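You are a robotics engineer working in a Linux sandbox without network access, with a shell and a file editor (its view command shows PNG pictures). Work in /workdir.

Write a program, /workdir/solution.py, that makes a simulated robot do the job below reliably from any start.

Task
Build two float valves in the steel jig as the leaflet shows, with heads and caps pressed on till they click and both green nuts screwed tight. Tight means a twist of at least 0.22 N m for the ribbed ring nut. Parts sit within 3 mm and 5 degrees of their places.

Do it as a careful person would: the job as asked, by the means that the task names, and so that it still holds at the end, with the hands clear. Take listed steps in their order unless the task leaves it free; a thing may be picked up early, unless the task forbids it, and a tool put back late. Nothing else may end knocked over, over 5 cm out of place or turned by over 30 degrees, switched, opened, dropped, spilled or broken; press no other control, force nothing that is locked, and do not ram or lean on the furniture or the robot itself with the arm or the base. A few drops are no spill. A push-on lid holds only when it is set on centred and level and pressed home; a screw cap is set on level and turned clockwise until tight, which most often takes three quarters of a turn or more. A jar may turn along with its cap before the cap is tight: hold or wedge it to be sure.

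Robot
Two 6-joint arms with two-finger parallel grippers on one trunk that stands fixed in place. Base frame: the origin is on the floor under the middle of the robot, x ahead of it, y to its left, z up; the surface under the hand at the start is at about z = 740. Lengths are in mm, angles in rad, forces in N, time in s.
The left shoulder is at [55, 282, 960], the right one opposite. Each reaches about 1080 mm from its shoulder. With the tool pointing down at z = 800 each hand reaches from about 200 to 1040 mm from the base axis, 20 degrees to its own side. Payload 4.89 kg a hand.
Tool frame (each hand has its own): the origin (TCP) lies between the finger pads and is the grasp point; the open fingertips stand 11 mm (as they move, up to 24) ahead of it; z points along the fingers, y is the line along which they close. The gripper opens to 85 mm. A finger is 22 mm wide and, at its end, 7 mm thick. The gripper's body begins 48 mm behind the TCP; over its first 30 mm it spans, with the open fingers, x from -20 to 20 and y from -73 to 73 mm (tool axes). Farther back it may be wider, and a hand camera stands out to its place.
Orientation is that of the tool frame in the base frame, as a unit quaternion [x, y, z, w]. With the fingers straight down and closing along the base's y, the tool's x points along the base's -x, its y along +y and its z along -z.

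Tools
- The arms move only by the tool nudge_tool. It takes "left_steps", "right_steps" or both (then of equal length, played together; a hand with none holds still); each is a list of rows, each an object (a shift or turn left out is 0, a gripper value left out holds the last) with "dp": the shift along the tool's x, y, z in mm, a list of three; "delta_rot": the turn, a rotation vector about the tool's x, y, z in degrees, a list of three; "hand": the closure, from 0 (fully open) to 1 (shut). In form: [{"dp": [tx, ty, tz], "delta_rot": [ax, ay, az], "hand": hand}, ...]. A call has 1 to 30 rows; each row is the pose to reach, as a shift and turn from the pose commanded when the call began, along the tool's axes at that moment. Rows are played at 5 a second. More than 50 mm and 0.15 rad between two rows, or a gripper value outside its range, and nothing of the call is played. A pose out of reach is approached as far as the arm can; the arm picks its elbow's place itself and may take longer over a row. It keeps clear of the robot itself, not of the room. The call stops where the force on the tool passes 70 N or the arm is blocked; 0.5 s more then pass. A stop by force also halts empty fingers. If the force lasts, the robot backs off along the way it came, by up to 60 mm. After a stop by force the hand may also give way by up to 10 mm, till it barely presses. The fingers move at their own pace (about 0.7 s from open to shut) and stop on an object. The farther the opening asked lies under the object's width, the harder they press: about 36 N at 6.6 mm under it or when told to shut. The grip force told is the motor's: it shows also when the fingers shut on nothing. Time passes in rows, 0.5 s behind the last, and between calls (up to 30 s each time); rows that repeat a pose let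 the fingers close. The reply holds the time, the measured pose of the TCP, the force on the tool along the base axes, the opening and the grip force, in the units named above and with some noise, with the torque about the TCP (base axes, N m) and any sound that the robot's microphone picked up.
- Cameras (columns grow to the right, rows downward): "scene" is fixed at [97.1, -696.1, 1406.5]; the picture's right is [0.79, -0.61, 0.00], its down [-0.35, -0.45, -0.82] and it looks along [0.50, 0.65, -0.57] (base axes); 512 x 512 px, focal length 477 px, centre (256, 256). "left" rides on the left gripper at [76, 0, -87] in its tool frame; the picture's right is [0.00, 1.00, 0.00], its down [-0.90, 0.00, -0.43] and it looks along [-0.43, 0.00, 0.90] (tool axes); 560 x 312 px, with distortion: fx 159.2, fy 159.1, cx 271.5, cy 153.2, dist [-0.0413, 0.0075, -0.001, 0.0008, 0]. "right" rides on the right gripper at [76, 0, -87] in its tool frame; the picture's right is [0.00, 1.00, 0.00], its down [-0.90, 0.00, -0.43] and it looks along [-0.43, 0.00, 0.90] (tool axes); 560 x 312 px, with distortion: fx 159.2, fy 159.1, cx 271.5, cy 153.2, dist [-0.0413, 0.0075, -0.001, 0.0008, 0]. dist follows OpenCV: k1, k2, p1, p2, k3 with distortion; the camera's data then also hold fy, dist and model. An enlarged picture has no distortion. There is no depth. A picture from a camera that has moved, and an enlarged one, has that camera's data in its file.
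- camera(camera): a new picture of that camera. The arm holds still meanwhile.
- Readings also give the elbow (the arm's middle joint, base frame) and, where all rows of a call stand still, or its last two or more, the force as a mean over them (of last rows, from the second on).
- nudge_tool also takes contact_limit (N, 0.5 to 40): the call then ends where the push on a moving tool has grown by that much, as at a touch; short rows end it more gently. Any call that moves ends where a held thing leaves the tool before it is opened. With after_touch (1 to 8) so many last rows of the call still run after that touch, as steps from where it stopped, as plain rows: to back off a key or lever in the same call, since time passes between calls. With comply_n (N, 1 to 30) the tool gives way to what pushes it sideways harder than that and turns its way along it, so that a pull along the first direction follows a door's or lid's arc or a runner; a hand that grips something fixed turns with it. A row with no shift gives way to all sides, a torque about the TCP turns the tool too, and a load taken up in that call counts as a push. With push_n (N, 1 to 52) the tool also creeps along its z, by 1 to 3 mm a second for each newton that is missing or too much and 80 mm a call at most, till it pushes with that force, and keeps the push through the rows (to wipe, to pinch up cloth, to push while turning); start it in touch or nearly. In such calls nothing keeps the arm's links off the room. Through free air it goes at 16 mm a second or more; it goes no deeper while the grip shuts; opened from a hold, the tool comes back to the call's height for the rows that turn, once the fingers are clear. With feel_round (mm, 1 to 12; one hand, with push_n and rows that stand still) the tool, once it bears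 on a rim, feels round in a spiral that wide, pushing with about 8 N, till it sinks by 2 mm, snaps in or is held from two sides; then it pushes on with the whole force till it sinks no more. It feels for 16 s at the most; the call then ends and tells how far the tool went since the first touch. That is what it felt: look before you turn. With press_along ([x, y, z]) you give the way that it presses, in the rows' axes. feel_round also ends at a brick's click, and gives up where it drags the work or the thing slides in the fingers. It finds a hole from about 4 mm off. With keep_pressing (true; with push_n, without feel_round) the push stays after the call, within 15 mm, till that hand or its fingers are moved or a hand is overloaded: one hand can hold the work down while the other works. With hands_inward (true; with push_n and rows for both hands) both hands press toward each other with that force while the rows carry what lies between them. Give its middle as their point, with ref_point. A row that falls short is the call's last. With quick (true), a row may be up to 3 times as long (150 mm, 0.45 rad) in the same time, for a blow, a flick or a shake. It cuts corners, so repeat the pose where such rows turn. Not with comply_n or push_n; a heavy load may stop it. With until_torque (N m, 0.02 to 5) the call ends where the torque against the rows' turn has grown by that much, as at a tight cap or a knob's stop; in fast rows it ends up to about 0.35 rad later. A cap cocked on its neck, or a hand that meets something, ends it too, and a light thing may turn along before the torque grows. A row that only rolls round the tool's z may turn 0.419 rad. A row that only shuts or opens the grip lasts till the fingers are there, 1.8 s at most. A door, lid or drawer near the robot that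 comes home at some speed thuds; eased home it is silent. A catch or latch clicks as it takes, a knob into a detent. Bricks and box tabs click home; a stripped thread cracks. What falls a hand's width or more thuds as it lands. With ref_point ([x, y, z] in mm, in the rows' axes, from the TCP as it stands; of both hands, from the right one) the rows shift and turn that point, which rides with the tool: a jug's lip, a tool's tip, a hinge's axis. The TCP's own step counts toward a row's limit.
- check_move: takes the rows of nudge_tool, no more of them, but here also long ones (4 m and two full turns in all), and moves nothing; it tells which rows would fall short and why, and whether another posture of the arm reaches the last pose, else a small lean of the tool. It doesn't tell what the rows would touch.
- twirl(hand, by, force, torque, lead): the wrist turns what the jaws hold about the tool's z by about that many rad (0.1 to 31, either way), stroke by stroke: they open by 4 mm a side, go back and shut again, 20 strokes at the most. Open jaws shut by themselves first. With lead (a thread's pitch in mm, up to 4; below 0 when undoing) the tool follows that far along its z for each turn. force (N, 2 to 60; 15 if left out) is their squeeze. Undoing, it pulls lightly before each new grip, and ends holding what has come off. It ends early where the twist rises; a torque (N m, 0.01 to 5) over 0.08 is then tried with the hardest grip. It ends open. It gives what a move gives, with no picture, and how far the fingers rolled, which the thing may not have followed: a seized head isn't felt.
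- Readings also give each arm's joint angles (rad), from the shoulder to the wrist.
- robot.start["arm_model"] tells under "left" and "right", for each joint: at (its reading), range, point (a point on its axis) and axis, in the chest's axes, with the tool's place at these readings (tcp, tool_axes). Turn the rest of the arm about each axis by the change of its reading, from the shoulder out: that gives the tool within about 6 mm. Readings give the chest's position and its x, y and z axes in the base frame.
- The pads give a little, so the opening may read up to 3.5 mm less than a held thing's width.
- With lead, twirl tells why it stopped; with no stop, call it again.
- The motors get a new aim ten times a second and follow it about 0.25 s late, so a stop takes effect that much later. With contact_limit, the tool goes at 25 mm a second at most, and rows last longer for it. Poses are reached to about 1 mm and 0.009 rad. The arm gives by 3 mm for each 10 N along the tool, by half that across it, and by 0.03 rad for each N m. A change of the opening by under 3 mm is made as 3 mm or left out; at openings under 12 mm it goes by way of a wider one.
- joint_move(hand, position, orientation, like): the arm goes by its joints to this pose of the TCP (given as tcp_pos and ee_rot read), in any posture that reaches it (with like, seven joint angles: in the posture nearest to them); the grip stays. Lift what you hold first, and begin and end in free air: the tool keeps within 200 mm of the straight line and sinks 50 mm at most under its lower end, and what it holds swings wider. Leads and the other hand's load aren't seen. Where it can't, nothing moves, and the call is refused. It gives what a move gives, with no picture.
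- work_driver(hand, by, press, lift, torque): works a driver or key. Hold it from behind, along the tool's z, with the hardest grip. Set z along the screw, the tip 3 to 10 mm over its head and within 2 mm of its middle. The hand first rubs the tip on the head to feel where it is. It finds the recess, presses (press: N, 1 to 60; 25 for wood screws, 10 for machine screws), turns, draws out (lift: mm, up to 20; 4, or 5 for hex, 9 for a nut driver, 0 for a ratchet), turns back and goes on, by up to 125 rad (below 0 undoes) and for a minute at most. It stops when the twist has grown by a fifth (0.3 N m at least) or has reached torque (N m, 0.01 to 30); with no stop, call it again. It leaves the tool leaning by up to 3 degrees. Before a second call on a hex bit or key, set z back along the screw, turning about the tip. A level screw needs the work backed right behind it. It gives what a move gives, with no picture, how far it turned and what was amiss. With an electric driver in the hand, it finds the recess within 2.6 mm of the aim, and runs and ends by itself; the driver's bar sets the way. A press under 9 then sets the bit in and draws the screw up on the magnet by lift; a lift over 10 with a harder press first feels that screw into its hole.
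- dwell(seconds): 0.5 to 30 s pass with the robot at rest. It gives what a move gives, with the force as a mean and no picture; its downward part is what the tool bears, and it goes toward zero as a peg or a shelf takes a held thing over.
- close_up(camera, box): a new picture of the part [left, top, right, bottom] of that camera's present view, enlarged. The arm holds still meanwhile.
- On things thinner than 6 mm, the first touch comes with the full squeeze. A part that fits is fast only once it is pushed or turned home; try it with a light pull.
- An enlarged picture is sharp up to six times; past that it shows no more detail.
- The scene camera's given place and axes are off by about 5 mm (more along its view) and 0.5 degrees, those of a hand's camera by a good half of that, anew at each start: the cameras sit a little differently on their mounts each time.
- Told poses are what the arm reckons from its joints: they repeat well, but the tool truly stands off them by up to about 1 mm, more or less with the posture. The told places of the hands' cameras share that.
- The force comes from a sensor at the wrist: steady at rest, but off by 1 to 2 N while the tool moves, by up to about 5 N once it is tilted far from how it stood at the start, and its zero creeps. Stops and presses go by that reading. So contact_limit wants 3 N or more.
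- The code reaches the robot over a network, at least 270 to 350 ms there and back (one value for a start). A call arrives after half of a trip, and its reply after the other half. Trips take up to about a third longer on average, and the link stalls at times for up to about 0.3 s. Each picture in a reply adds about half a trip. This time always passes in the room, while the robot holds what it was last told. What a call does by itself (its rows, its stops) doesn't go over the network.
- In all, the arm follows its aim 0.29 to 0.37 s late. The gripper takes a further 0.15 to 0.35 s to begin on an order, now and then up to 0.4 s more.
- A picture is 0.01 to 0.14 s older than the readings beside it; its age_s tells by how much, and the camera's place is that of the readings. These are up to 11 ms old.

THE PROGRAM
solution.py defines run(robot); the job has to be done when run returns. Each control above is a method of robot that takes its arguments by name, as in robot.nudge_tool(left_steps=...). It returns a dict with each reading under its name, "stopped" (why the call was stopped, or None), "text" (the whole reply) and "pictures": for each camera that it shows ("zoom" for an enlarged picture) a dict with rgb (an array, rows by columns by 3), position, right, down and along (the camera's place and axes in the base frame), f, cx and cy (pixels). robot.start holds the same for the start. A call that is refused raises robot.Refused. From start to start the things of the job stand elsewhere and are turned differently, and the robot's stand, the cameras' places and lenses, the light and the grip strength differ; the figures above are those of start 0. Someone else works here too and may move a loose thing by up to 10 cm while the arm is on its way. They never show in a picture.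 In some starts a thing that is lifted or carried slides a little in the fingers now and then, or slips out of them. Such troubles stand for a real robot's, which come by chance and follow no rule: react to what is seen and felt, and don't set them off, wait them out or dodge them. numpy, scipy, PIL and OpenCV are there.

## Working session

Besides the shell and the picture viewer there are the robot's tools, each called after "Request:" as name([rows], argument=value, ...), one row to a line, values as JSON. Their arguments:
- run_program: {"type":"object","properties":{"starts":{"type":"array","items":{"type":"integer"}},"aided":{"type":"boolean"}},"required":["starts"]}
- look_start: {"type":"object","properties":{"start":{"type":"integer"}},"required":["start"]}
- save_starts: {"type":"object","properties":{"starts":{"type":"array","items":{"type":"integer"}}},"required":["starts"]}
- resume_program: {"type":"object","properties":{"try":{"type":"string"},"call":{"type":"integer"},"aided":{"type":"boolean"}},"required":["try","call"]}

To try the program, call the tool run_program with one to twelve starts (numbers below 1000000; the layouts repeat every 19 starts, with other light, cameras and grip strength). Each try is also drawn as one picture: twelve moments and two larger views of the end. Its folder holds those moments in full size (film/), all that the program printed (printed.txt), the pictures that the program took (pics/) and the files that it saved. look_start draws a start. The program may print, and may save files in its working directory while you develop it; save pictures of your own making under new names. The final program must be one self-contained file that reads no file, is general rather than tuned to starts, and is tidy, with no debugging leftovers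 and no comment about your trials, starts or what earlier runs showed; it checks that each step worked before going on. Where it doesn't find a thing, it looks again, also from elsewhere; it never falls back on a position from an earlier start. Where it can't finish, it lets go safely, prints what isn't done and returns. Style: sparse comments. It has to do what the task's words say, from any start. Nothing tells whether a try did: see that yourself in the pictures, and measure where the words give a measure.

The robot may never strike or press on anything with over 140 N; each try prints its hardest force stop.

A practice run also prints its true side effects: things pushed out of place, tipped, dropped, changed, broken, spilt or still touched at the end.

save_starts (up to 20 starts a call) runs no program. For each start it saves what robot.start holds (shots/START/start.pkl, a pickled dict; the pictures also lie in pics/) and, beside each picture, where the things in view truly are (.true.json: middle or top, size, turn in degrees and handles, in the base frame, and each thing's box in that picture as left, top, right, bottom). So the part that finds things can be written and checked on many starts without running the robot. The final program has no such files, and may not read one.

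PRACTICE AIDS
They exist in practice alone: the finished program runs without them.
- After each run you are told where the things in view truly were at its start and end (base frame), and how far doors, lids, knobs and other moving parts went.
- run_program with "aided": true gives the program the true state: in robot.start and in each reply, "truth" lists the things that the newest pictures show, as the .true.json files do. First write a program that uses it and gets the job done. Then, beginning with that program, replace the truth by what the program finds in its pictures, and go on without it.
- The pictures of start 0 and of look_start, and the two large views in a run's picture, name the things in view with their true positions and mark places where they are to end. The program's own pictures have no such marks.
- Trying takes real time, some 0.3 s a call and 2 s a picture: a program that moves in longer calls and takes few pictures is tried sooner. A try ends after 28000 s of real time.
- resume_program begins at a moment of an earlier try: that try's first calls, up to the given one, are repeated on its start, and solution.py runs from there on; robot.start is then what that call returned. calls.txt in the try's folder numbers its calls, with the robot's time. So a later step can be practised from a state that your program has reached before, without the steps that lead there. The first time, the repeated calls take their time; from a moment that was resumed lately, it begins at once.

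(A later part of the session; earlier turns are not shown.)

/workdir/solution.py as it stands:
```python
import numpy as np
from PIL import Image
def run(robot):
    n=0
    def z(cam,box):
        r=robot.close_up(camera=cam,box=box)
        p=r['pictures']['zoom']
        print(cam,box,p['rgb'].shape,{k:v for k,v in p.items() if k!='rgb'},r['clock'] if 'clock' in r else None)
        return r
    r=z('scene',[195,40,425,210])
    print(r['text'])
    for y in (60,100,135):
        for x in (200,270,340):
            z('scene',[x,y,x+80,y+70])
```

View /tmp/leaf.png

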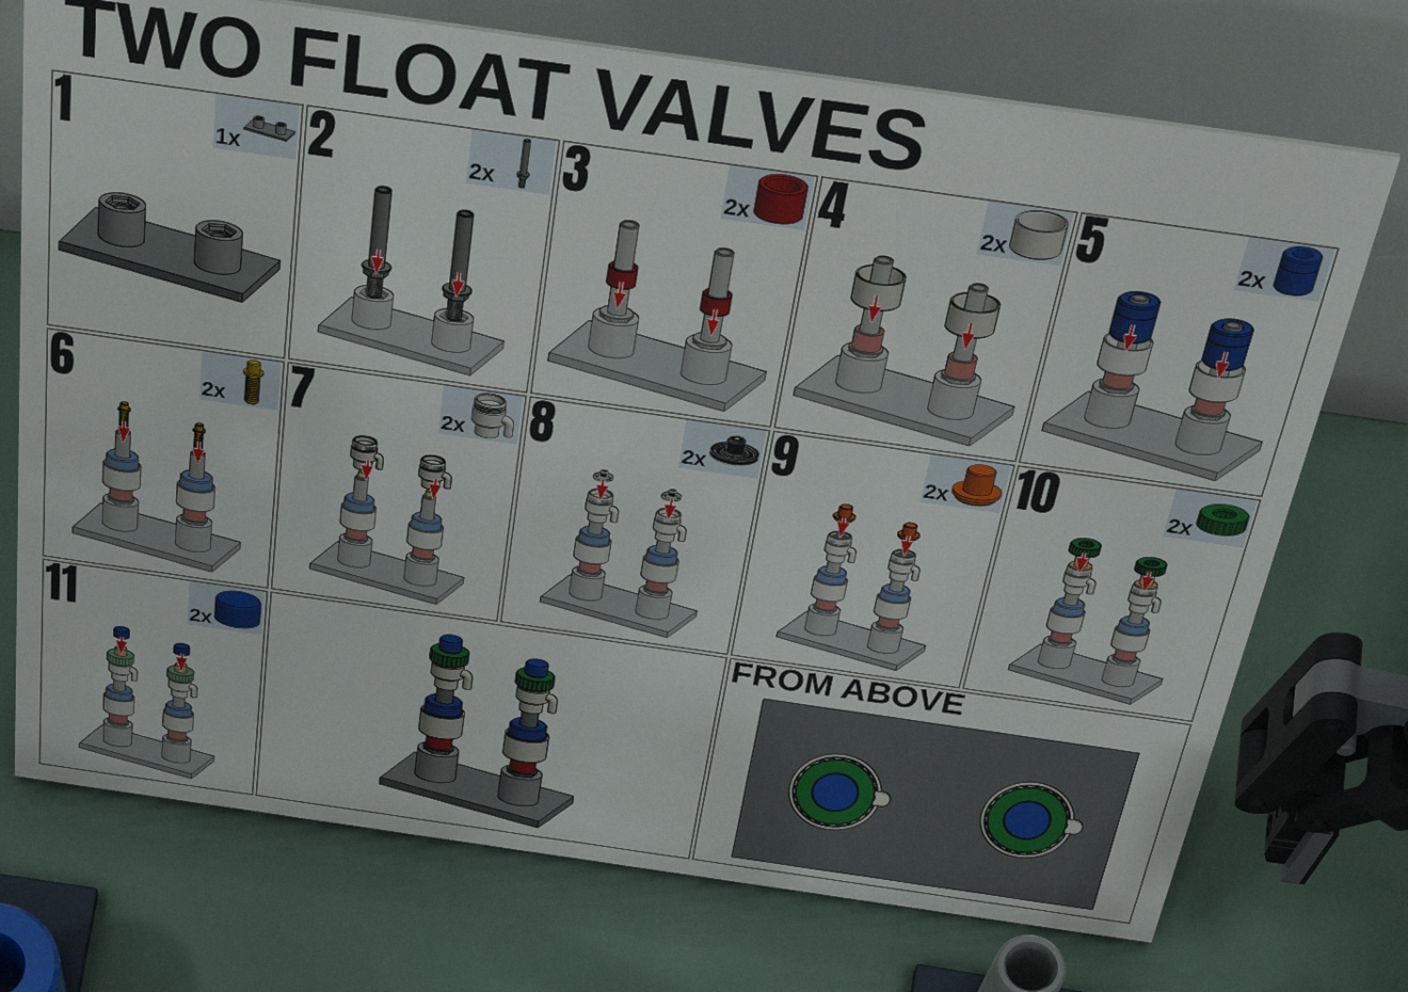

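Request:
save_starts(starts=[19,20,21,22,23,24,25,26,27,28,29,30,31,32,33,34,35,36,37,38])

```text
shots/19: start.pkl, pics/000_scene.true.json, pics/000_right.true.json, pics/000_left.true.json
shots/20: start.pkl, pics/000_scene.true.json, pics/000_right.true.json, pics/000_left.true.json
shots/21: start.pkl, pics/000_scene.true.json, pics/000_right.true.json, pics/000_left.true.json
shots/22: start.pkl, pics/000_scene.true.json, pics/000_right.true.json, pics/000_left.true.json
shots/23: start.pkl, pics/000_scene.true.json, pics/000_right.true.json, pics/000_left.true.json
shots/24: start.pkl, pics/000_scene.true.json, pics/000_right.true.json, pics/000_left.true.json
shots/25: start.pkl, pics/000_scene.true.json, pics/000_right.true.json, pics/000_left.true.json
shots/26: start.pkl, pics/000_scene.true.json, pics/000_right.true.json, pics/000_left.true.json
shots/27: start.pkl, pics/000_scene.true.json, pics/000_right.true.json, pics/000_left.true.json
shots/28: start.pkl, pics/000_scene.true.json, pics/000_right.true.json, pics/000_left.true.json
shots/29: start.pkl, pics/000_scene.true.json, pics/000_right.true.json, pics/000_left.true.json
shots/30: start.pkl, pics/000_scene.true.json, pics/000_right.true.json, pics/000_left.true.json
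shots/31: start.pkl, pics/000_scene.true.json, pics/000_right.true.json, pics/000_left.true.json
shots/32: start.pkl, pics/000_scene.true.json, pics/000_right.true.json, pics/000_left.true.json
shots/33: start.pkl, pics/000_scene.true.json, pics/000_right.true.json, pics/000_left.true.json
shots/34: start.pkl, pics/000_scene.true.json, pics/000_right.true.json, pics/000_left.true.json
shots/35: start.pkl, pics/000_scene.true.json, pics/000_right.true.json, pics/000_left.true.json
shots/36: start.pkl, pics/000_scene.true.json, pics/000_right.true.json, pics/000_left.true.json
shots/37: start.pkl, pics/000_scene.true.json, pics/000_right.true.json, pics/000_left.true.json
shots/38: start.pkl, pics/000_scene.true.json, pics/000_right.true.json, pics/000_left.true.json
```

```bash
cd /workdir; cat > tr.py <<'EOF'
import json
def truth(i):
    seen={}
    for c in ['scene','left','right']:
        for t in json.load(open(f'/workdir/shots/{i}/pics/000_{c}.true.json'))['things']:
            seen[(t['name'],tuple(t['centre']))]=t
    return [seen[k] for k in sorted(seen)]
EOF
python3 -c "
from tr import *
names=sorted({t['name'] for t in truth(0)})
for n in names:
    print(n)
    for i in range(19):
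        print('  ',i,' | '.join('%s y%d t%d'%([int(v) for v in t['centre']],t['yaw'],t['tilt']) for t in truth(i) if t['name']==n))
"
```

```text
float guard
   0 [718, -312, 764] y-90 t0 | [718, 238, 764] y-90 t0
   1 [768, 188, 764] y-90 t0 | [796, -338, 764] y6 t0
   2 [718, -312, 764] y-90 t0 | [718, 238, 764] y-90 t0
   3 [718, 238, 764] y-90 t0 | [751, -305, 764] y-111 t0
   4 [752, -330, 764] y1 t0 | [821, 228, 762] y-148 t10
   5 [768, 288, 764] y-90 t0 | [821, -267, 762] y37 t10
   6 [718, -362, 764] y-90 t0 | [718, 188, 764] y-90 t0
   7 [716, -354, 764] y-106 t0 | [772, 193, 762] y-59 t9
   8 [771, -342, 764] y22 t0 | [799, 188, 764] y-56 t0
   9 [694, -370, 764] y-171 t0 | [723, 182, 764] y-90 t0
   10 [493, -394, 763] y-104 t11 | [718, 238, 764] y-90 t0
   11 [779, 286, 764] y-91 t0 | [786, -265, 764] y-82 t0
   12 [718, 238, 764] y-90 t0 | [736, -301, 764] y-176 t0
   13 [842, -304, 764] y-122 t0 | [864, 235, 764] y162 t12
   14 [718, -312, 764] y-90 t0 | [744, 267, 764] y95 t0
   15 [523, -487, 764] y27 t0 | [754, 191, 764] y126 t0
   16 [723, 223, 764] y83 t0 | [782, -350, 764] y32 t0
   17 [797, -253, 764] y-86 t0 | [800, 310, 764] y-53 t0
   18 [779, -361, 764] y-89 t0 | [816, 201, 763] y-68 t11
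height collar
   0 [610, 253, 758] y-67 t0 | [648, -301, 758] y-90 t0
   1 [646, 179, 758] y97 t0 | [679, -355, 758] y-92 t0
   2 [603, -314, 758] y19 t0 | [656, 221, 758] y166 t0
   3 [630, -310, 758] y-90 t0 | [630, 240, 758] y-90 t0
   4 [669, -334, 758] y-173 t0 | [680, 240, 758] y-90 t0
   5 [654, 301, 758] y104 t0 | [681, -215, 758] y0 t0
   6 [628, 203, 758] y-120 t0 | [630, -360, 758] y-90 t0
   7 [630, 190, 758] y-90 t0 | [644, -354, 758] y-92 t0
   8 [680, -360, 758] y-90 t0 | [680, 190, 758] y-90 t0
   9 [600, -358, 758] y-74 t0 | [644, 196, 758] y103 t0
   10 [604, 226, 758] y-132 t0 | [630, -310, 758] y-90 t0
   11 [704, -252, 758] y20 t0 | [706, 269, 758] y4 t0
   12 [630, -310, 758] y-90 t0 | [630, 240, 758] y-90 t0
   13 [696, 260, 758] y84 t0 | [740, -292, 758] y-175 t0
   14 [630, -310, 758] y-90 t0 | [659, 193, 758] y-99 t0
   15 [628, 211, 758] y166 t0 | [634, -355, 758] y-88 t0
   16 [680, -360, 758] y-90 t0 | [696, 160, 758] y90 t0
   17 [680, -260, 758] y-90 t0 | [691, 263, 758] y-100 t0
   18 [680, 190, 758] y-90 t0 | [691, -360, 758] y-89 t0
inlet filter
   0 [503, -280, 768] y92 t0 | [507, 111, 768] y148 t0
   1 [632, 64, 768] y-6 t0 | [669, -525, 748] y1 t85
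   2 [461, -335, 748] y109 t85 | [571, 158, 768] y-22 t0
   3 [531, -431, 768] y162 t0 | [543, 115, 768] y-116 t0
   4 [540, -469, 748] y147 t85 | [729, 132, 768] y1 t0
   5 [522, 222, 748] y-78 t85 | [629, -416, 748] y-176 t85
   6 [491, 108, 762] y-149 t0 | [502, -400, 768] y-127 t0
   7 [491, -432, 762] y149 t0 | [541, 21, 748] y-15 t85
   8 [556, -456, 768] y-83 t0 | [701, 35, 756] y174 t58
   9 [504, -451, 768] y11 t0 | [564, 68, 768] y-43 t0
   10 [572, -399, 768] y-90 t0 | [653, 102, 762] y-2 t0
   11 [574, -255, 768] y-76 t0 | [621, 201, 770] y43 t2
   12 [570, 150, 768] y129 t0 | [575, -479, 748] y17 t85
   13 [602, -274, 768] y-5 t0 | [791, 224, 768] y-6 t0
   14 [524, 115, 768] y-97 t0 | [740, -183, 762] y-179 t0
   15 [492, -295, 762] y52 t0 | [586, 86, 768] y36 t0
   16 [518, -308, 748] y-112 t85 | [594, 70, 768] y120 t0
   17 [615, -133, 762] y-73 t0 | [618, 175, 768] y-101 t0
   18 [729, 244, 768] y174 t0 | [803, -425, 768] y-153 t0
pilot insert
   0 [545, -284, 759] y-90 t0 | [545, 266, 759] y-90 t0
   1 [595, 216, 759] y-90 t0 | [620, -329, 759] y75 t0
   2 [545, 266, 759] y-90 t0 | [577, -392, 759] y-1 t0
   3 [545, -284, 759] y-90 t0 | [545, 266, 759] y-90 t0
   4 [595, -284, 759] y-90 t0 | [595, 266, 759] y-90 t0
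   5 [595, -234, 759] y-90 t0 | [595, 316, 759] y-90 t0
   6 [545, -334, 759] y-90 t0 | [561, 237, 759] y134 t0
   7 [545, 216, 759] y-90 t0 | [559, -326, 759] y-92 t0
   8 [595, -334, 759] y-90 t0 | [595, 216, 759] y-90 t0
   9 [545, -334, 759] y-90 t0 | [577, 209, 759] y173 t0
   10 [545, -284, 759] y-90 t0 | [545, 266, 759] y-90 t0
   11 [579, -205, 759] y-163 t0 | [607, 318, 759] y-91 t0
   12 [545, -284, 759] y-90 t0 | [545, 266, 759] y-90 t0
   13 [645, 266, 759] y-90 t0 | [653, -274, 759] y-25 t0
   14 [553, 269, 759] y-87 t0 | [572, -306, 759] y34 t0
   15 [548, -331, 759] y-88 t0 | [571, 239, 759] y178 t0
   16 [595, -334, 759] y-90 t0 | [644, 213, 759] y-102 t0
   17 [595, -234, 759] y-90 t0 | [668, 319, 759] y80 t0
   18 [595, 216, 759] y-90 t0 | [606, -335, 759] y-89 t0
ribbed ring nut
   0 [630, 320, 754] y-90 t0
   1 [656, 284, 754] y132 t0
   2 [508, 103, 752] y-178 t9
   3 [649, 345, 754] y166 t0
   4 [680, 320, 754] y-90 t0
   5 [656, 380, 754] y-16 t0
   6 [630, 270, 754] y-90 t0
   7 [616, 313, 754] y-37 t13
   8 [672, 315, 753] y-166 t12
   9 [624, 309, 753] y59 t12
   10 [626, 341, 754] y-124 t0
   11 [679, 375, 754] y37 t0
   12 [497, 165, 754] y-66 t13
   13 [705, 335, 754] y131 t0
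   14 [630, 346, 754] y97 t0
   15 [630, 270, 754] y-90 t0
   16 [685, 312, 754] y40 t14
   17 [670, 408, 754] y71 t0
   18 [648, 284, 754] y135 t0
ring float
   0 [718, 150, 771] y-90 t0 | [750, -385, 771] y115 t0
   1 [766, 67, 771] y-52 t0 | [790, -472, 771] y101 t0
   2 [718, 150, 771] y-90 t0 | [735, -422, 771] y162 t0
   3 [718, -400, 771] y-90 t0 | [739, 154, 771] y83 t0
   4 [806, 132, 771] y144 t0 | [827, -349, 768] y-85 t10
   5 [802, -378, 771] y74 t0 | [803, 192, 771] y-72 t0
   6 [702, -480, 771] y90 t0 | [720, 72, 771] y-118 t0
   7 [705, 85, 771] y-119 t0 | [767, -494, 769] y17 t11
   8 [748, -446, 771] y165 t0 | [808, 51, 769] y70 t10
   9 [739, 66, 771] y-133 t0 | [775, -445, 769] y-1 t11
   10 [771, -439, 769] y41 t10 | [771, 152, 769] y93 t12
   11 [768, -350, 771] y-90 t0 | [775, 189, 771] y144 t0
   12 [738, -422, 771] y38 t0 | [755, 106, 769] y157 t12
   13 [806, -407, 771] y10 t0 | [821, 96, 769] y72 t11
   14 [711, -384, 771] y-2 t0 | [742, 173, 771] y54 t0
   15 [718, 100, 771] y-90 t0 | [777, -438, 769] y59 t13
   16 [796, -455, 771] y137 t0 | [803, 88, 771] y2 t0
   17 [778, 168, 771] y-142 t0 | [822, -372, 769] y-42 t12
   18 [761, 113, 771] y-162 t0 | [800, -503, 769] y31 t11
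riser tube
   0 [718, 323, 833] y-90 t0 | [747, -244, 831] y-41 t0
   1 [767, 437, 757] y-179 t94 | [778, -243, 831] y75 t0
   2 [750, -242, 831] y19 t0 | [891, 341, 757] y89 t94
   3 [718, 323, 833] y-90 t0 | [817, -219, 809] y88 t42
   4 [801, -260, 831] y-72 t0 | [801, 319, 831] y-23 t0
   5 [800, 398, 831] y-147 t0 | [807, -174, 831] y-3 t0
   6 [750, -284, 831] y-84 t0 | [760, 444, 757] y162 t94
   7 [709, -252, 831] y-175 t0 | [757, 292, 831] y-19 t0
   8 [729, -252, 831] y145 t0 | [768, 326, 825] y33 t0
   9 [718, -277, 833] y-90 t0 | [827, 160, 757] y-128 t94
   10 [701, -199, 831] y-49 t0 | [891, 329, 757] y-88 t94
   11 [781, 371, 833] y-91 t0 | [940, -176, 757] y-83 t94
   12 [681, 321, 831] y127 t0 | [747, -173, 825] y-148 t0
   13 [806, 358, 831] y-142 t0 | [824, -192, 831] y48 t0
   14 [718, -227, 833] y-90 t0 | [747, 357, 831] y-88 t0
   15 [718, 273, 833] y-90 t0 | [719, -269, 833] y-88 t0
   16 [611, -476, 831] y131 t0 | [803, 290, 831] y53 t0
   17 [798, 543, 757] y-178 t94 | [813, -91, 757] y-173 t94
   18 [778, -276, 833] y-89 t0 | [787, 449, 757] y8 t94
rubber diaphragm
   0 [497, -219, 753] y-171 t24 | [562, 351, 753] y-36 t0
   1 [604, 355, 747] y160 t0 | [607, -270, 759] y-148 t0
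   2 [489, -224, 751] y89 t14 | [520, 343, 753] y101 t0
   3 [468, 307, 747] y93 t0 | [531, -200, 756] y90 t13
   4 [547, 333, 752] y-78 t24 | [595, -222, 759] y-90 t0
   5 [590, 436, 747] y66 t0 | [595, -172, 759] y-90 t0
   6 [491, 285, 751] y63 t16 | [545, -272, 759] y-90 t0
   7 [462, 279, 747] y7 t0 | [560, -240, 756] y69 t17
   8 [566, -247, 753] y138 t0 | [568, 350, 747] y160 t0
   9 [506, 340, 747] y40 t0 | [569, -278, 756] y-158 t13
   10 [513, -195, 753] y103 t0 | [544, 364, 752] y55 t21
   11 [507, 293, 747] y-167 t0 | [608, -141, 753] y-178 t0
   12 [495, 337, 752] y-120 t20 | [543, -186, 752] y-176 t22
   13 [583, 292, 747] y111 t0 | [627, -213, 759] y-89 t0
   14 [545, -222, 759] y-90 t0 | [569, 363, 753] y-114 t0
   15 [546, -269, 759] y-88 t0 | [564, 313, 753] y-118 t23
   16 [509, 148, 747] y63 t0 | [544, -462, 751] y-104 t18
   17 [577, 412, 753] y59 t0 | [618, -388, 753] y167 t0
   18 [512, 254, 747] y-6 t0 | [605, -273, 759] y-89 t0
spout head
   0 [630, 156, 772] y-90 t0
   1 [680, 106, 772] y-90 t0
   2 [642, 361, 762] y116 t90
   3 [619, 108, 762] y-99 t90
   4 [680, 156, 772] y-90 t0
   5 [666, 151, 765] y90 t90
   6 [630, 106, 772] y-90 t0
   7 [630, 106, 772] y-90 t0
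   8 [680, 106, 772] y-90 t0
   9 [635, 100, 772] y-90 t0
   10 [582, 114, 762] y-107 t90
   11 [689, 206, 772] y-91 t0
   12 [630, 156, 772] y-90 t0
   13 [730, 156, 772] y-90 t0
   14 [646, 133, 763] y179 t90
   15 [647, 85, 765] y174 t90
   16 [665, 78, 763] y140 t90
   17 [692, 190, 765] y51 t90
   18 [680, 106, 772] y-90 t0
```

```bash
cd /workdir; python3 -c "
from tr import *
for i in range(19,39):
    a=truth(i); b=truth(i%19)
    same=all(x['centre']==y['centre'] and x['yaw']==y['yaw'] for x,y in zip(a,b))
    print(i,same,len(a), max(max(abs(p-q) for p,q in zip(x['centre'],y['centre'])) for x,y in zip(a,b)))
import pickle
for i in range(39):
    d=pickle.load(open(f'shots/{i}/start.pkl','rb'))
    p=d['pictures']
    print(i,d['left_tcp_pos'],d['right_tcp_pos'],d['chest position'],p['scene']['position'],p['scene']['f'],p['left']['f'],p['left']['cx'],p['left']['cy'],p['left']['rgb'].shape, d['left_ee_rot'])
"
python3 -c "
from PIL import Image
ims=[Image.open(f'shots/{i}/pics/000_scene.png') for i in range(12,19)]
W=Image.new('RGB',(2048,1024))
for j,im in enumerate(ims): W.paste(im,((j%4)*512,(j//4)*512))
W.save(f'/tmp/m12.png')
"
```

```text
19 True 16 0.0
20 False 16 0.0
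21 True 16 0.0
22 True 16 0.0
23 True 16 0.0
24 True 16 0.0
25 True 16 0.0
26 False 16 1.0
27 False 16 1.0
28 True 16 0.0
29 True 16 0.0
30 True 16 0.0
31 True 16 0.0
32 True 16 0.0
33 False 16 1.0
34 True 16 0.0
35 True 16 0.0
36 True 16 0.0
37 False 16 1.0
38 True 16 0.0
0 [617.3, 264.7, 1042.1] [548.8, -225.3, 1027.9] [-0.3, 0.0, 959.8] [  97.1 -696.1 1406.5] 477.3 159.2 271.5 153.2 (312, 560, 3) [-0.001, 1.0, 0.0, 0.0]
1 [531.7, 177.2, 1086.3] [644.4, -319.3, 1003.0] [-0.1, -0.1, 959.9] [ -44.4  905.2 2293.6] 703.4 159.2 271.5 153.2 (312, 560, 3) [0.0, 1.0, 0.0, 0.0]
2 [646.0, 299.6, 1050.8] [613.9, -182.9, 1051.5] [0.0, 0.1, 960.0] [ 235.   408.  1710.4] 430.1 159.2 271.5 153.2 (312, 560, 3) [0.0, 1.0, 0.0, 0.0]
3 [613.4, 240.1, 990.3] [621.4, -279.0, 1089.7] [-0.1, -0.0, 960.0] [ 237.  -708.2 1389.8] 498.6 159.2 271.5 153.2 (312, 560, 3) [-0.001, 1.0, 0.0, 0.0]
4 [592.3, 289.4, 992.8] [661.5, -338.3, 1097.1] [-0.2, -0.0, 959.9] [ 184.4  354.8 1624.4] 430.6 159.2 271.5 153.2 (312, 560, 3) [0.0, 1.0, 0.0, 0.0]
5 [520.0, 357.2, 1026.1] [642.0, -248.6, 1096.2] [0.0, 0.1, 960.1] [ 233.8   89.  1808.2] 467.6 159.2 271.5 153.2 (312, 560, 3) [0.0, 1.0, 0.0, 0.0]
6 [601.1, 173.5, 1093.5] [570.1, -247.0, 988.4] [-0.2, -0.1, 959.9] [  -30.9 -1035.9  2244.4] 703.4 159.2 271.5 153.2 (312, 560, 3) [0.0, 1.0, 0.0, 0.0]
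7 [531.9, 176.8, 1065.1] [716.6, -352.0, 1019.0] [-0.1, -0.1, 959.9] [ 305.6  -98.  1861.9] 515.5 159.2 271.5 153.2 (312, 560, 3) [0.0, 1.0, 0.0, 0.0]
8 [608.9, 251.7, 1036.9] [654.5, -318.3, 1034.4] [-0.1, -0.0, 960.1] [  99.7 -161.  2101.3] 652.7 159.2 271.5 153.2 (312, 560, 3) [0.0, 1.0, 0.0, 0.0]
9 [542.0, 143.9, 1034.0] [557.5, -355.6, 1087.0] [0.2, 0.1, 960.1] [ 223.5 -810.5 1284.9] 469.9 159.2 271.5 153.2 (312, 560, 3) [0.0, 1.0, 0.0, 0.0]
10 [631.6, 332.6, 1079.8] [649.2, -225.2, 1066.5] [-0.1, -0.1, 960.0] [ 165.3 -712.6 1450.1] 526.3 159.2 271.5 153.2 (312, 560, 3) [0.0, 1.0, 0.0, 0.0]
11 [504.4, 346.7, 992.9] [542.5, -143.1, 1046.3] [0.1, -0.1, 959.9] [ 431.1 -665.4 1407.5] 482.5 159.2 271.5 153.2 (312, 560, 3) [0.0, 1.0, 0.0, 0.0]
12 [599.9, 280.2, 1066.9] [555.0, -264.9, 1009.1] [0.1, -0.1, 960.0] [ 324.9   36.7 1806.7] 508.1 159.2 271.5 153.2 (312, 560, 3) [0.0, 1.0, -0.001, 0.001]
13 [508.5, 236.7, 1083.6] [601.0, -171.6, 1041.8] [-0.1, -0.1, 959.8] [ -24.8  748.1 2250.3] 703.4 159.2 271.5 153.2 (312, 560, 3) [-0.001, 1.0, 0.0, 0.0]
14 [566.2, 313.4, 1076.3] [647.9, -301.1, 1055.0] [0.1, 0.0, 959.9] [ 176.4 -721.8 1390.2] 509.0 159.2 271.5 153.2 (312, 560, 3) [-0.001, 1.0, 0.0, -0.001]
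15 [697.8, 245.4, 1021.8] [645.6, -327.7, 1093.3] [-0.1, 0.1, 960.1] [ 125.4 -747.6 1419. ] 503.7 159.2 271.5 153.2 (312, 560, 3) [0.0, 1.0, 0.0, 0.0]
16 [543.9, 138.4, 1055.3] [657.8, -353.5, 1051.2] [0.2, 0.3, 960.0] [  141.7 -1075.5  1637. ] 703.4 159.2 271.5 153.2 (312, 560, 3) [0.0, 1.0, 0.001, 0.001]
17 [675.3, 333.2, 1018.7] [532.7, -175.5, 1076.4] [-0.0, 0.1, 959.9] [ 136.8 -648.1 1445.2] 487.9 159.2 271.5 153.2 (312, 560, 3) [0.0, 1.0, 0.001, 0.0]
18 [510.1, 232.8, 1075.4] [558.5, -298.7, 993.5] [0.0, -0.1, 960.0] [ 355.2 -577.5 1761.2] 545.2 159.2 271.5 153.2 (312, 560, 3) [0.0, 1.0, 0.0, 0.0]
19 [532.6, 285.3, 1006.1] [560.0, -270.6, 1081.7] [0.1, 0.0, 959.9] [ 128.9  340.9 1685.7] 448.2 159.2 271.5 153.2 (312, 560, 3) [0.0, 1.0, 0.0, 0.0]
20 [597.3, 189.8, 1091.1] [631.9, -237.7, 1008.3] [0.0, 0.1, 959.9] [-198.6 1073.7 1127.5] 626.0 159.2 271.5 153.2 (312, 560, 3) [0.0, 1.0, 0.0, 0.0]
21 [683.1, 238.9, 1004.5] [657.6, -211.3, 1066.5] [0.1, 0.1, 960.0] [  50.1 -633.3 1434.7] 552.2 159.2 271.5 153.2 (312, 560, 3) [0.0, 1.0, 0.0, 0.0]
22 [623.2, 319.4, 1057.1] [570.0, -226.9, 1015.2] [0.1, -0.1, 959.9] [  -11.7 -1256.6  1840.6] 703.4 159.2 271.5 153.2 (312, 560, 3) [0.0, 1.0, 0.0, 0.0]
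23 [588.9, 220.3, 1043.2] [528.6, -186.2, 1048.3] [-0.1, -0.3, 960.1] [ 300.4 -738.3 1480.2] 597.5 159.2 271.5 153.2 (312, 560, 3) [0.001, 1.0, 0.0, 0.0]
24 [492.4, 269.3, 1063.7] [591.5, -181.2, 1000.1] [-0.0, 0.0, 960.0] [-1.2000e+00  9.3330e+02  2.2303e+03] 703.4 159.2 271.5 153.2 (312, 560, 3) [-0.001, 1.0, 0.0, 0.0]
25 [671.8, 274.4, 1068.5] [674.1, -398.6, 998.9] [0.0, 0.1, 960.1] [  54.7  760.  1444.6] 525.4 159.2 271.5 153.2 (312, 560, 3) [0.0, 1.0, 0.0, 0.0]
26 [611.5, 247.1, 1018.7] [502.8, -247.4, 1068.1] [0.0, -0.0, 960.1] [ 145.6  328.  1698.6] 467.4 159.2 271.5 153.2 (312, 560, 3) [0.0, 1.0, 0.0, 0.0]
27 [526.0, 193.4, 1024.0] [507.7, -237.8, 1089.4] [-0.0, 0.1, 960.2] [ 456.8 -610.2 1656.2] 451.7 159.2 271.5 153.2 (312, 560, 3) [0.0, 1.0, 0.0, 0.0]
28 [626.5, 187.6, 1075.6] [612.2, -308.5, 1079.3] [0.0, -0.1, 959.9] [ 164.4 -700.8 1409.1] 467.6 159.2 271.5 153.2 (312, 560, 3) [0.0, 1.0, 0.0, 0.0]
29 [635.8, 277.4, 1040.7] [509.5, -233.6, 1091.7] [0.0, -0.2, 960.0] [ 192.6  371.2 1684.8] 436.7 159.2 271.5 153.2 (312, 560, 3) [0.0, 1.0, 0.0, 0.001]
30 [606.5, 285.6, 1052.5] [678.6, -272.4, 1044.3] [-0.1, -0.0, 960.1] [ 405.1  -73.6 1749. ] 474.6 159.2 271.5 153.2 (312, 560, 3) [0.0, 1.0, 0.0, 0.001]
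31 [684.5, 313.9, 1032.9] [666.1, -280.7, 1054.6] [-0.1, 0.1, 960.1] [ 321.1   38.3 1805.5] 476.5 159.2 271.5 153.2 (312, 560, 3) [0.0, 1.0, 0.0, 0.0]
32 [674.5, 372.2, 1055.6] [633.6, -229.1, 1043.8] [-0.0, -0.1, 960.0] [ 237.9  392.2 1642.4] 473.6 159.2 271.5 153.2 (312, 560, 3) [0.0, 1.0, 0.0, 0.0]
33 [648.1, 342.5, 1048.0] [649.6, -258.9, 1094.9] [0.2, 0.1, 960.0] [ 180.  -212.5 2127.1] 671.8 159.2 271.5 153.2 (312, 560, 3) [0.0, 1.0, 0.0, -0.001]
34 [582.1, 261.8, 1075.8] [717.3, -319.7, 995.4] [-0.1, -0.1, 960.0] [ 102.3  378.6 1578.3] 488.3 159.2 271.5 153.2 (312, 560, 3) [0.0, 1.0, 0.0, 0.0]
35 [546.5, 124.4, 1062.2] [560.6, -361.3, 1005.3] [0.0, 0.1, 959.9] [ -88.1 -992.4 2195.9] 703.4 159.2 271.5 153.2 (312, 560, 3) [0.0, 1.0, 0.0, 0.0]
36 [587.5, 241.9, 1071.7] [587.2, -261.0, 1027.6] [0.1, 0.3, 960.1] [ 300.5 -828.7 1226.2] 493.0 159.2 271.5 153.2 (312, 560, 3) [-0.001, 1.0, 0.0, 0.0]
37 [656.4, 253.7, 994.0] [530.0, -281.0, 1014.0] [0.1, -0.1, 960.0] [-227.3 -882.7 1614.1] 692.3 159.2 271.5 153.2 (312, 560, 3) [0.0, 1.0, 0.0, 0.0]
38 [524.7, 196.7, 1031.2] [527.8, -190.1, 1027.0] [-0.1, 0.1, 960.0] [  35.6 -738.2 1263.8] 468.1 159.2 271.5 153.2 (312, 560, 3) [0.0, 1.0, 0.0, 0.0]
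```

View /tmp/m12.png

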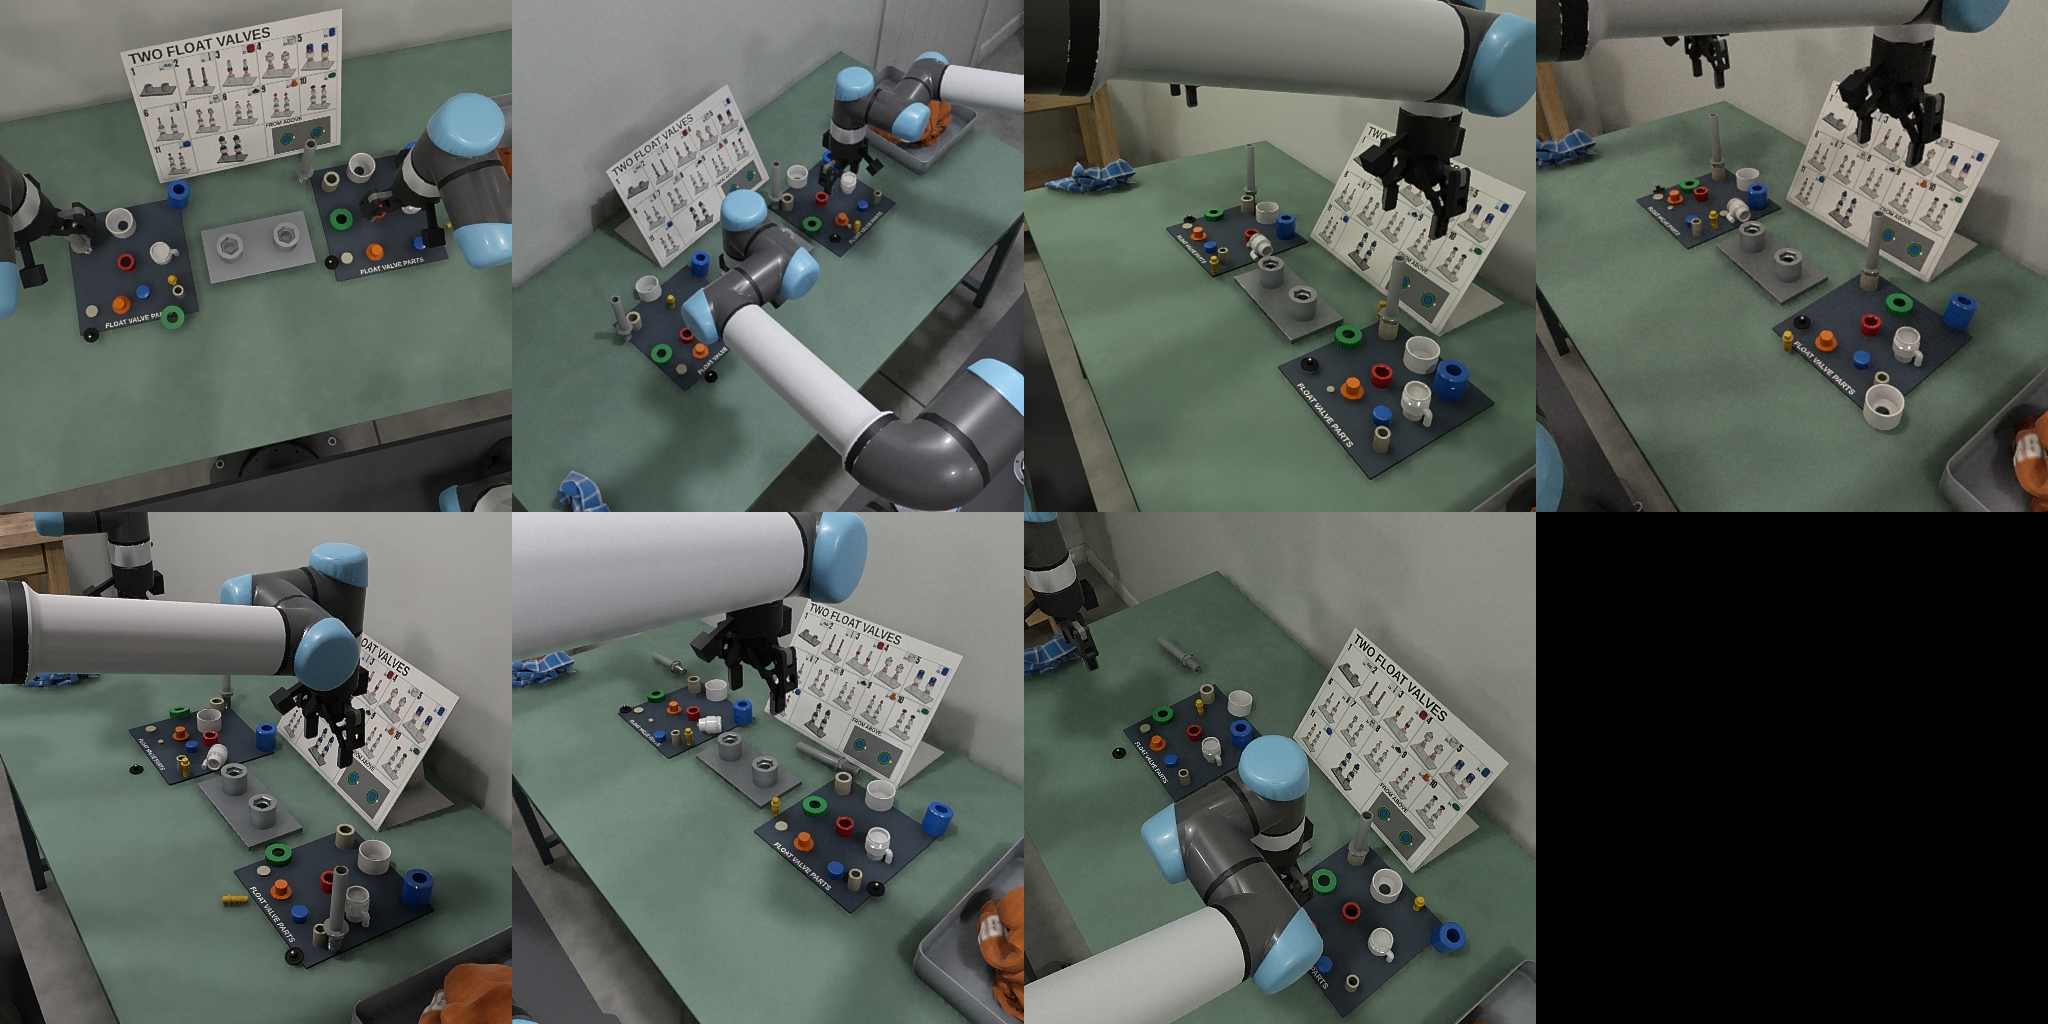

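```bash
cd /workdir; mkdir -p dev; cat > dev/base0.py <<'EOF'
import numpy as np, time, pickle
from scipy.spatial.transform import Rotation as Rot
DOWN=np.diag([-1.,1,-1])
def rz(a): return Rot.from_euler('z',a,degrees=True).as_matrix()
def ry(a): return Rot.from_euler('y',a,degrees=True).as_matrix()
def rx(a): return Rot.from_euler('x',a,degrees=True).as_matrix()
class Arm:
    def __init__(s,robot,side):
        s.r=robot; s.side=side; s.read(robot.start); s.hand=0
    def read(s,r):
        s.last=r
        s.p=np.array(r[s.side+'_tcp_pos'],float); s.R=Rot.from_quat(r[s.side+'_ee_rot']).as_matrix()
    def rows(s,p,R,step=45,astep=0.14):
        dp=s.R.T@(np.array(p)-s.p); rv=Rot.from_matrix(s.R.T@R).as_rotvec()
        n=max(1,int(np.ceil(max(np.linalg.norm(dp)/step,np.linalg.norm(rv)/astep))))
        return [{'dp':list(map(float,dp*k/n)),'delta_rot':list(map(float,np.degrees(rv)*k/n))} for k in range(1,n+1)]
    def go(s,p,R,hand=None,step=45,**kw):
        rows=s.rows(p,R,step)
        if hand is not None:
            for r in rows: r['hand']=hand
        t=time.time()
        r=s.r.nudge_tool(**{s.side+'_steps':rows},**kw)
        s.read(r)
        print('go',s.side,np.round(p,1),'->',s.p,'ang err',np.degrees(Rot.from_matrix(s.R.T@R).magnitude()).round(2),r['stopped'],'clock',r['clock'],'real',round(time.time()-t,2),list(r.get('pictures',{})))
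        return r
    def zoom_at(s,P,half=47):
        c=s.p+s.R@np.array([76,0,-87.]); 
        M=s.R@np.array([[0,1,0],[-.9026,0,-.4305],[-.4305,0,.9026]]).T
        q=M.T@(np.array(P)-c); x,y=q[:2]/q[2]; r2=x*x+y*y; k=1-.0413*r2+.0075*r2*r2
        u=271.5+159.2*x*k; v=153.2+159.1*y*k
        t=time.time()
        r=s.r.close_up(camera=s.side,box=[int(u-half),int(v-half),int(u-half)+2*half,int(v-half)+2*half])
        print('zoom',round(time.time()-t,2),r['text'],{k:v for k,v in r['pictures']['zoom'].items() if k!='rgb'},r['pictures']['zoom']['rgb'].shape)
        return r
EOF
cat dev/base0.py > solution.py; cat >> solution.py <<'EOF'
def run(robot):
    L=Arm(robot,'left'); R=Arm(robot,'right')
    print(robot.start.keys()); print(robot.start.get('truth'))
    r=R.go([620,-80,900],DOWN)
    print(r['text']); print(r.keys()); print(r.get('truth'))
    R.zoom_at([640,-85,770],30)
    R.zoom_at([640,-35,770],60)
    R.zoom_at([640,-35,770],15)
    r=robot.camera(camera='right'); print(r['text'],r.keys())
    r=robot.close_up(camera='right',box=[0,0,560,312]); print(r['text'],r.keys(),r['pictures']['zoom']['rgb'].shape)
    r=robot.close_up(camera='right',box=[100,0,400,100]); print(r['text'],r.keys(),r['pictures']['zoom']['rgb'].shape)
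    r=robot.dwell(seconds=0.5); print(r['text'],r.keys())
    r=robot.check_move(right_steps=[{'dp':[0,0,-100],'delta_rot':[0,80,0]}]); print(r['text'],r.keys())
    r=robot.check_move(right_steps=[{'dp':[-900,0,-100],'delta_rot':[0,0,0]}]); print(r['text'],r.keys())
    t=time.time()
    r=robot.joint_move(hand='right',position=[640,-300,950],orientation=[0,1,0,0]); print(r['text'],r.keys(),time.time()-t)
    R.read(r)
    R.go([600,-300,900],DOWN,hand=1.0)
    R.go([600,-300,900],DOWN,hand=0.5)
    print(R.last['text'])
EOF
```

```text
(no output)
```

Request:
run_program(starts=[14], aided=true)

```text
start 14: the program ran to its end; ended at 14 s after 13 calls; force stops 0; side effects: none; picture: runs/004_start14/film.png
truly, at the start (base frame, mm): riser tube middle [747.0, 357.0, 831.0], turned -88.0 degrees; height collar middle [659.0, 193.0, 758.0], turned -99.0 degrees; float guard middle [744.0, 267.0, 764.0], turned 95.0 degrees; ring float middle [742.0, 173.0, 771.0], turned 54.0 degrees; inlet filter middle [524.0, 115.0, 768.0], turned -97.0 degrees; rubber diaphragm middle [569.0, 363.0, 753.0], turned -114.0 degrees; pilot insert middle [553.0, 269.0, 759.0], turned -87.0 degrees; riser tube middle [718.0, -227.0, 833.0], turned -90.0 degrees; height collar middle [630.0, -310.0, 758.0], turned -90.0 degrees; float guard middle [718.0, -312.0, 764.0], turned -90.0 degrees; ring float middle [711.0, -384.0, 771.0], turned -2.0 degrees; inlet filter middle [740.0, -183.0, 762.0], turned -179.0 degrees; rubber diaphragm middle [545.0, -222.0, 759.0], turned -90.0 degrees; pilot insert middle [572.0, -306.0, 759.0], turned 34.0 degrees; spout head middle [646.0, 133.0, 763.0], turned 179.0 degrees; ribbed ring nut middle [630.0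, 346.0, 754.0], turned 97.0 degrees
truly, at the end (base frame, mm): riser tube middle [747.0, 357.0, 831.0], turned -88.0 degrees; height collar middle [659.0, 193.0, 758.0], turned -99.0 degrees; float guard middle [744.0, 267.0, 764.0], turned 95.0 degrees; ring float middle [742.0, 173.0, 771.0], turned 54.0 degrees; inlet filter middle [524.0, 115.0, 768.0], turned -97.0 degrees; rubber diaphragm middle [569.0, 363.0, 753.0], turned -114.0 degrees; pilot insert middle [553.0, 269.0, 759.0], turned -87.0 degrees; riser tube middle [718.0, -227.0, 833.0], turned -90.0 degrees; height collar middle [630.0, -310.0, 758.0], turned -90.0 degrees; float guard middle [718.0, -312.0, 764.0], turned -90.0 degrees; ring float middle [711.0, -384.0, 771.0], turned -2.0 degrees; inlet filter middle [740.0, -183.0, 762.0], turned -179.0 degrees; rubber diaphragm middle [545.0, -222.0, 759.0], turned -90.0 degrees; pilot insert middle [572.0, -306.0, 759.0], turned 34.0 degrees; spout head middle [646.0, 133.0, 763.0], turned 179.0 degrees; ribbed ring nut middle [630.0, 346.0, 754.0], turned 97.0 degrees
1.0 mm and 0.297 rad; no clear posture reaches the last pose from here) dict_keys(['stopped', 'text', 'right hand would fall short', 'truth', 'pictures'])
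right hand would fall short: row 1 (row 1: joint 3 at its end (1 is at the shoulder); short by 630.0 mm and 0.0 rad; no clear posture reaches the last pose from here) dict_keys(['stopped', 'text', 'right hand would fall short', 'truth', 'pictures'])
clock: 9.6
left_tcp_pos: [566.8, 313.1, 1076.5]
left_ee_rot: [0.0, 1.0, 0.0, -0.001]
left_wrist_force: [-0.1, -0.5, -0.3]
left_wrist_torque: [0.07, 0.01, 0.01]
left_opening: 85.1
left_gripper_force: 0.1
left_joint angles: [-0.054, 0.033, 0.0, 1.707, 1.738, 1.571, -0.054]
left_elbow: [74.1, 414.1, 1385.0]
right_tcp_pos: [640.5, -301.6, 950.9]
right_ee_rot: [0.0, 1.0, 0.003, 0.001]
right_wrist_force: [0.6, -0.1, -0.2]
right_wrist_torque: [0.01, 0.09, 0.01]
right_opening: 85.1
right_gripper_force: 0.1
right_joint angles: [-0.028, 0.298, 0.0, 1.731, 2.032, 1.566, -0.028]
right_elbow: [185.0, -417.1, 1366.0]
chest position: [0.1, -0.1, 959.9]
chest axes: [[1.0, -0.0003, 0.0], [0.0003, 1.0, 0.0001], [0.0, -0.0001, 1.0]] dict_keys(['stopped', 'text', 'clock', 'left_tcp_pos', 'left_ee_rot', 'left_wrist_force', 'left_wrist_torque', 'left_opening', 'left_gripper_force', 'left_joint angles', 'left_elbow', 'right_tcp_pos', 'right_ee_rot', 'right_wrist_force', 'right_wrist_torque', 'right_opening', 'right_gripper_force', 'right_joint angles', 'right_elbow', 'chest position', 'chest axes', 'truth', 'pictures']) 0.3874683380126953
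go right [ 600 -300  900] -> [ 599.8 -298.3  899.6] ang err 0.32 None clock 12.4 real 0.59 []
go right [ 600 -300  900] -> [ 599.3 -300.4  899.2] ang err 0.23 None clock 14.1 real 0.44 []
clock: 14.1
left_tcp_pos: [566.8, 313.2, 1076.5]
left_ee_rot: [-0.001, 1.0, 0.0, -0.001]
left_wrist_force: [0.4, 0.1, -0.6]
left_wrist_torque: [0.0, 0.06, 0.01]
left_opening: 85.1
left_gripper_force: 0.1
left_joint angles: [-0.054, 0.033, 0.0, 1.707, 1.738, 1.571, -0.052]
left_elbow: [74.1, 414.1, 1385.0]
right_tcp_pos: [599.3, -300.4, 899.2]
right_ee_rot: [0.0, 1.0, -0.002, 0.0]
right_wrist_force: [0.6, 0.4, 0.2]
right_wrist_torque: [-0.06, 0.09, 0.01]
right_opening: 42.3
right_gripper_force: 0.1
right_joint angles: [-0.026, 0.279, 0.0, 1.909, 2.189, 1.574, -0.026]
right_elbow: [176.9, -415.9, 1369.1]
right joints allow a turn about the tool's z of: [2.967, -2.967]
chest position: [0.1, 0.0, 959.9]
chest axes: [[1.0, 0.0, 0.0], [0.0, 1.0, 0.0], [0.0, 0.0, 1.0]]
```

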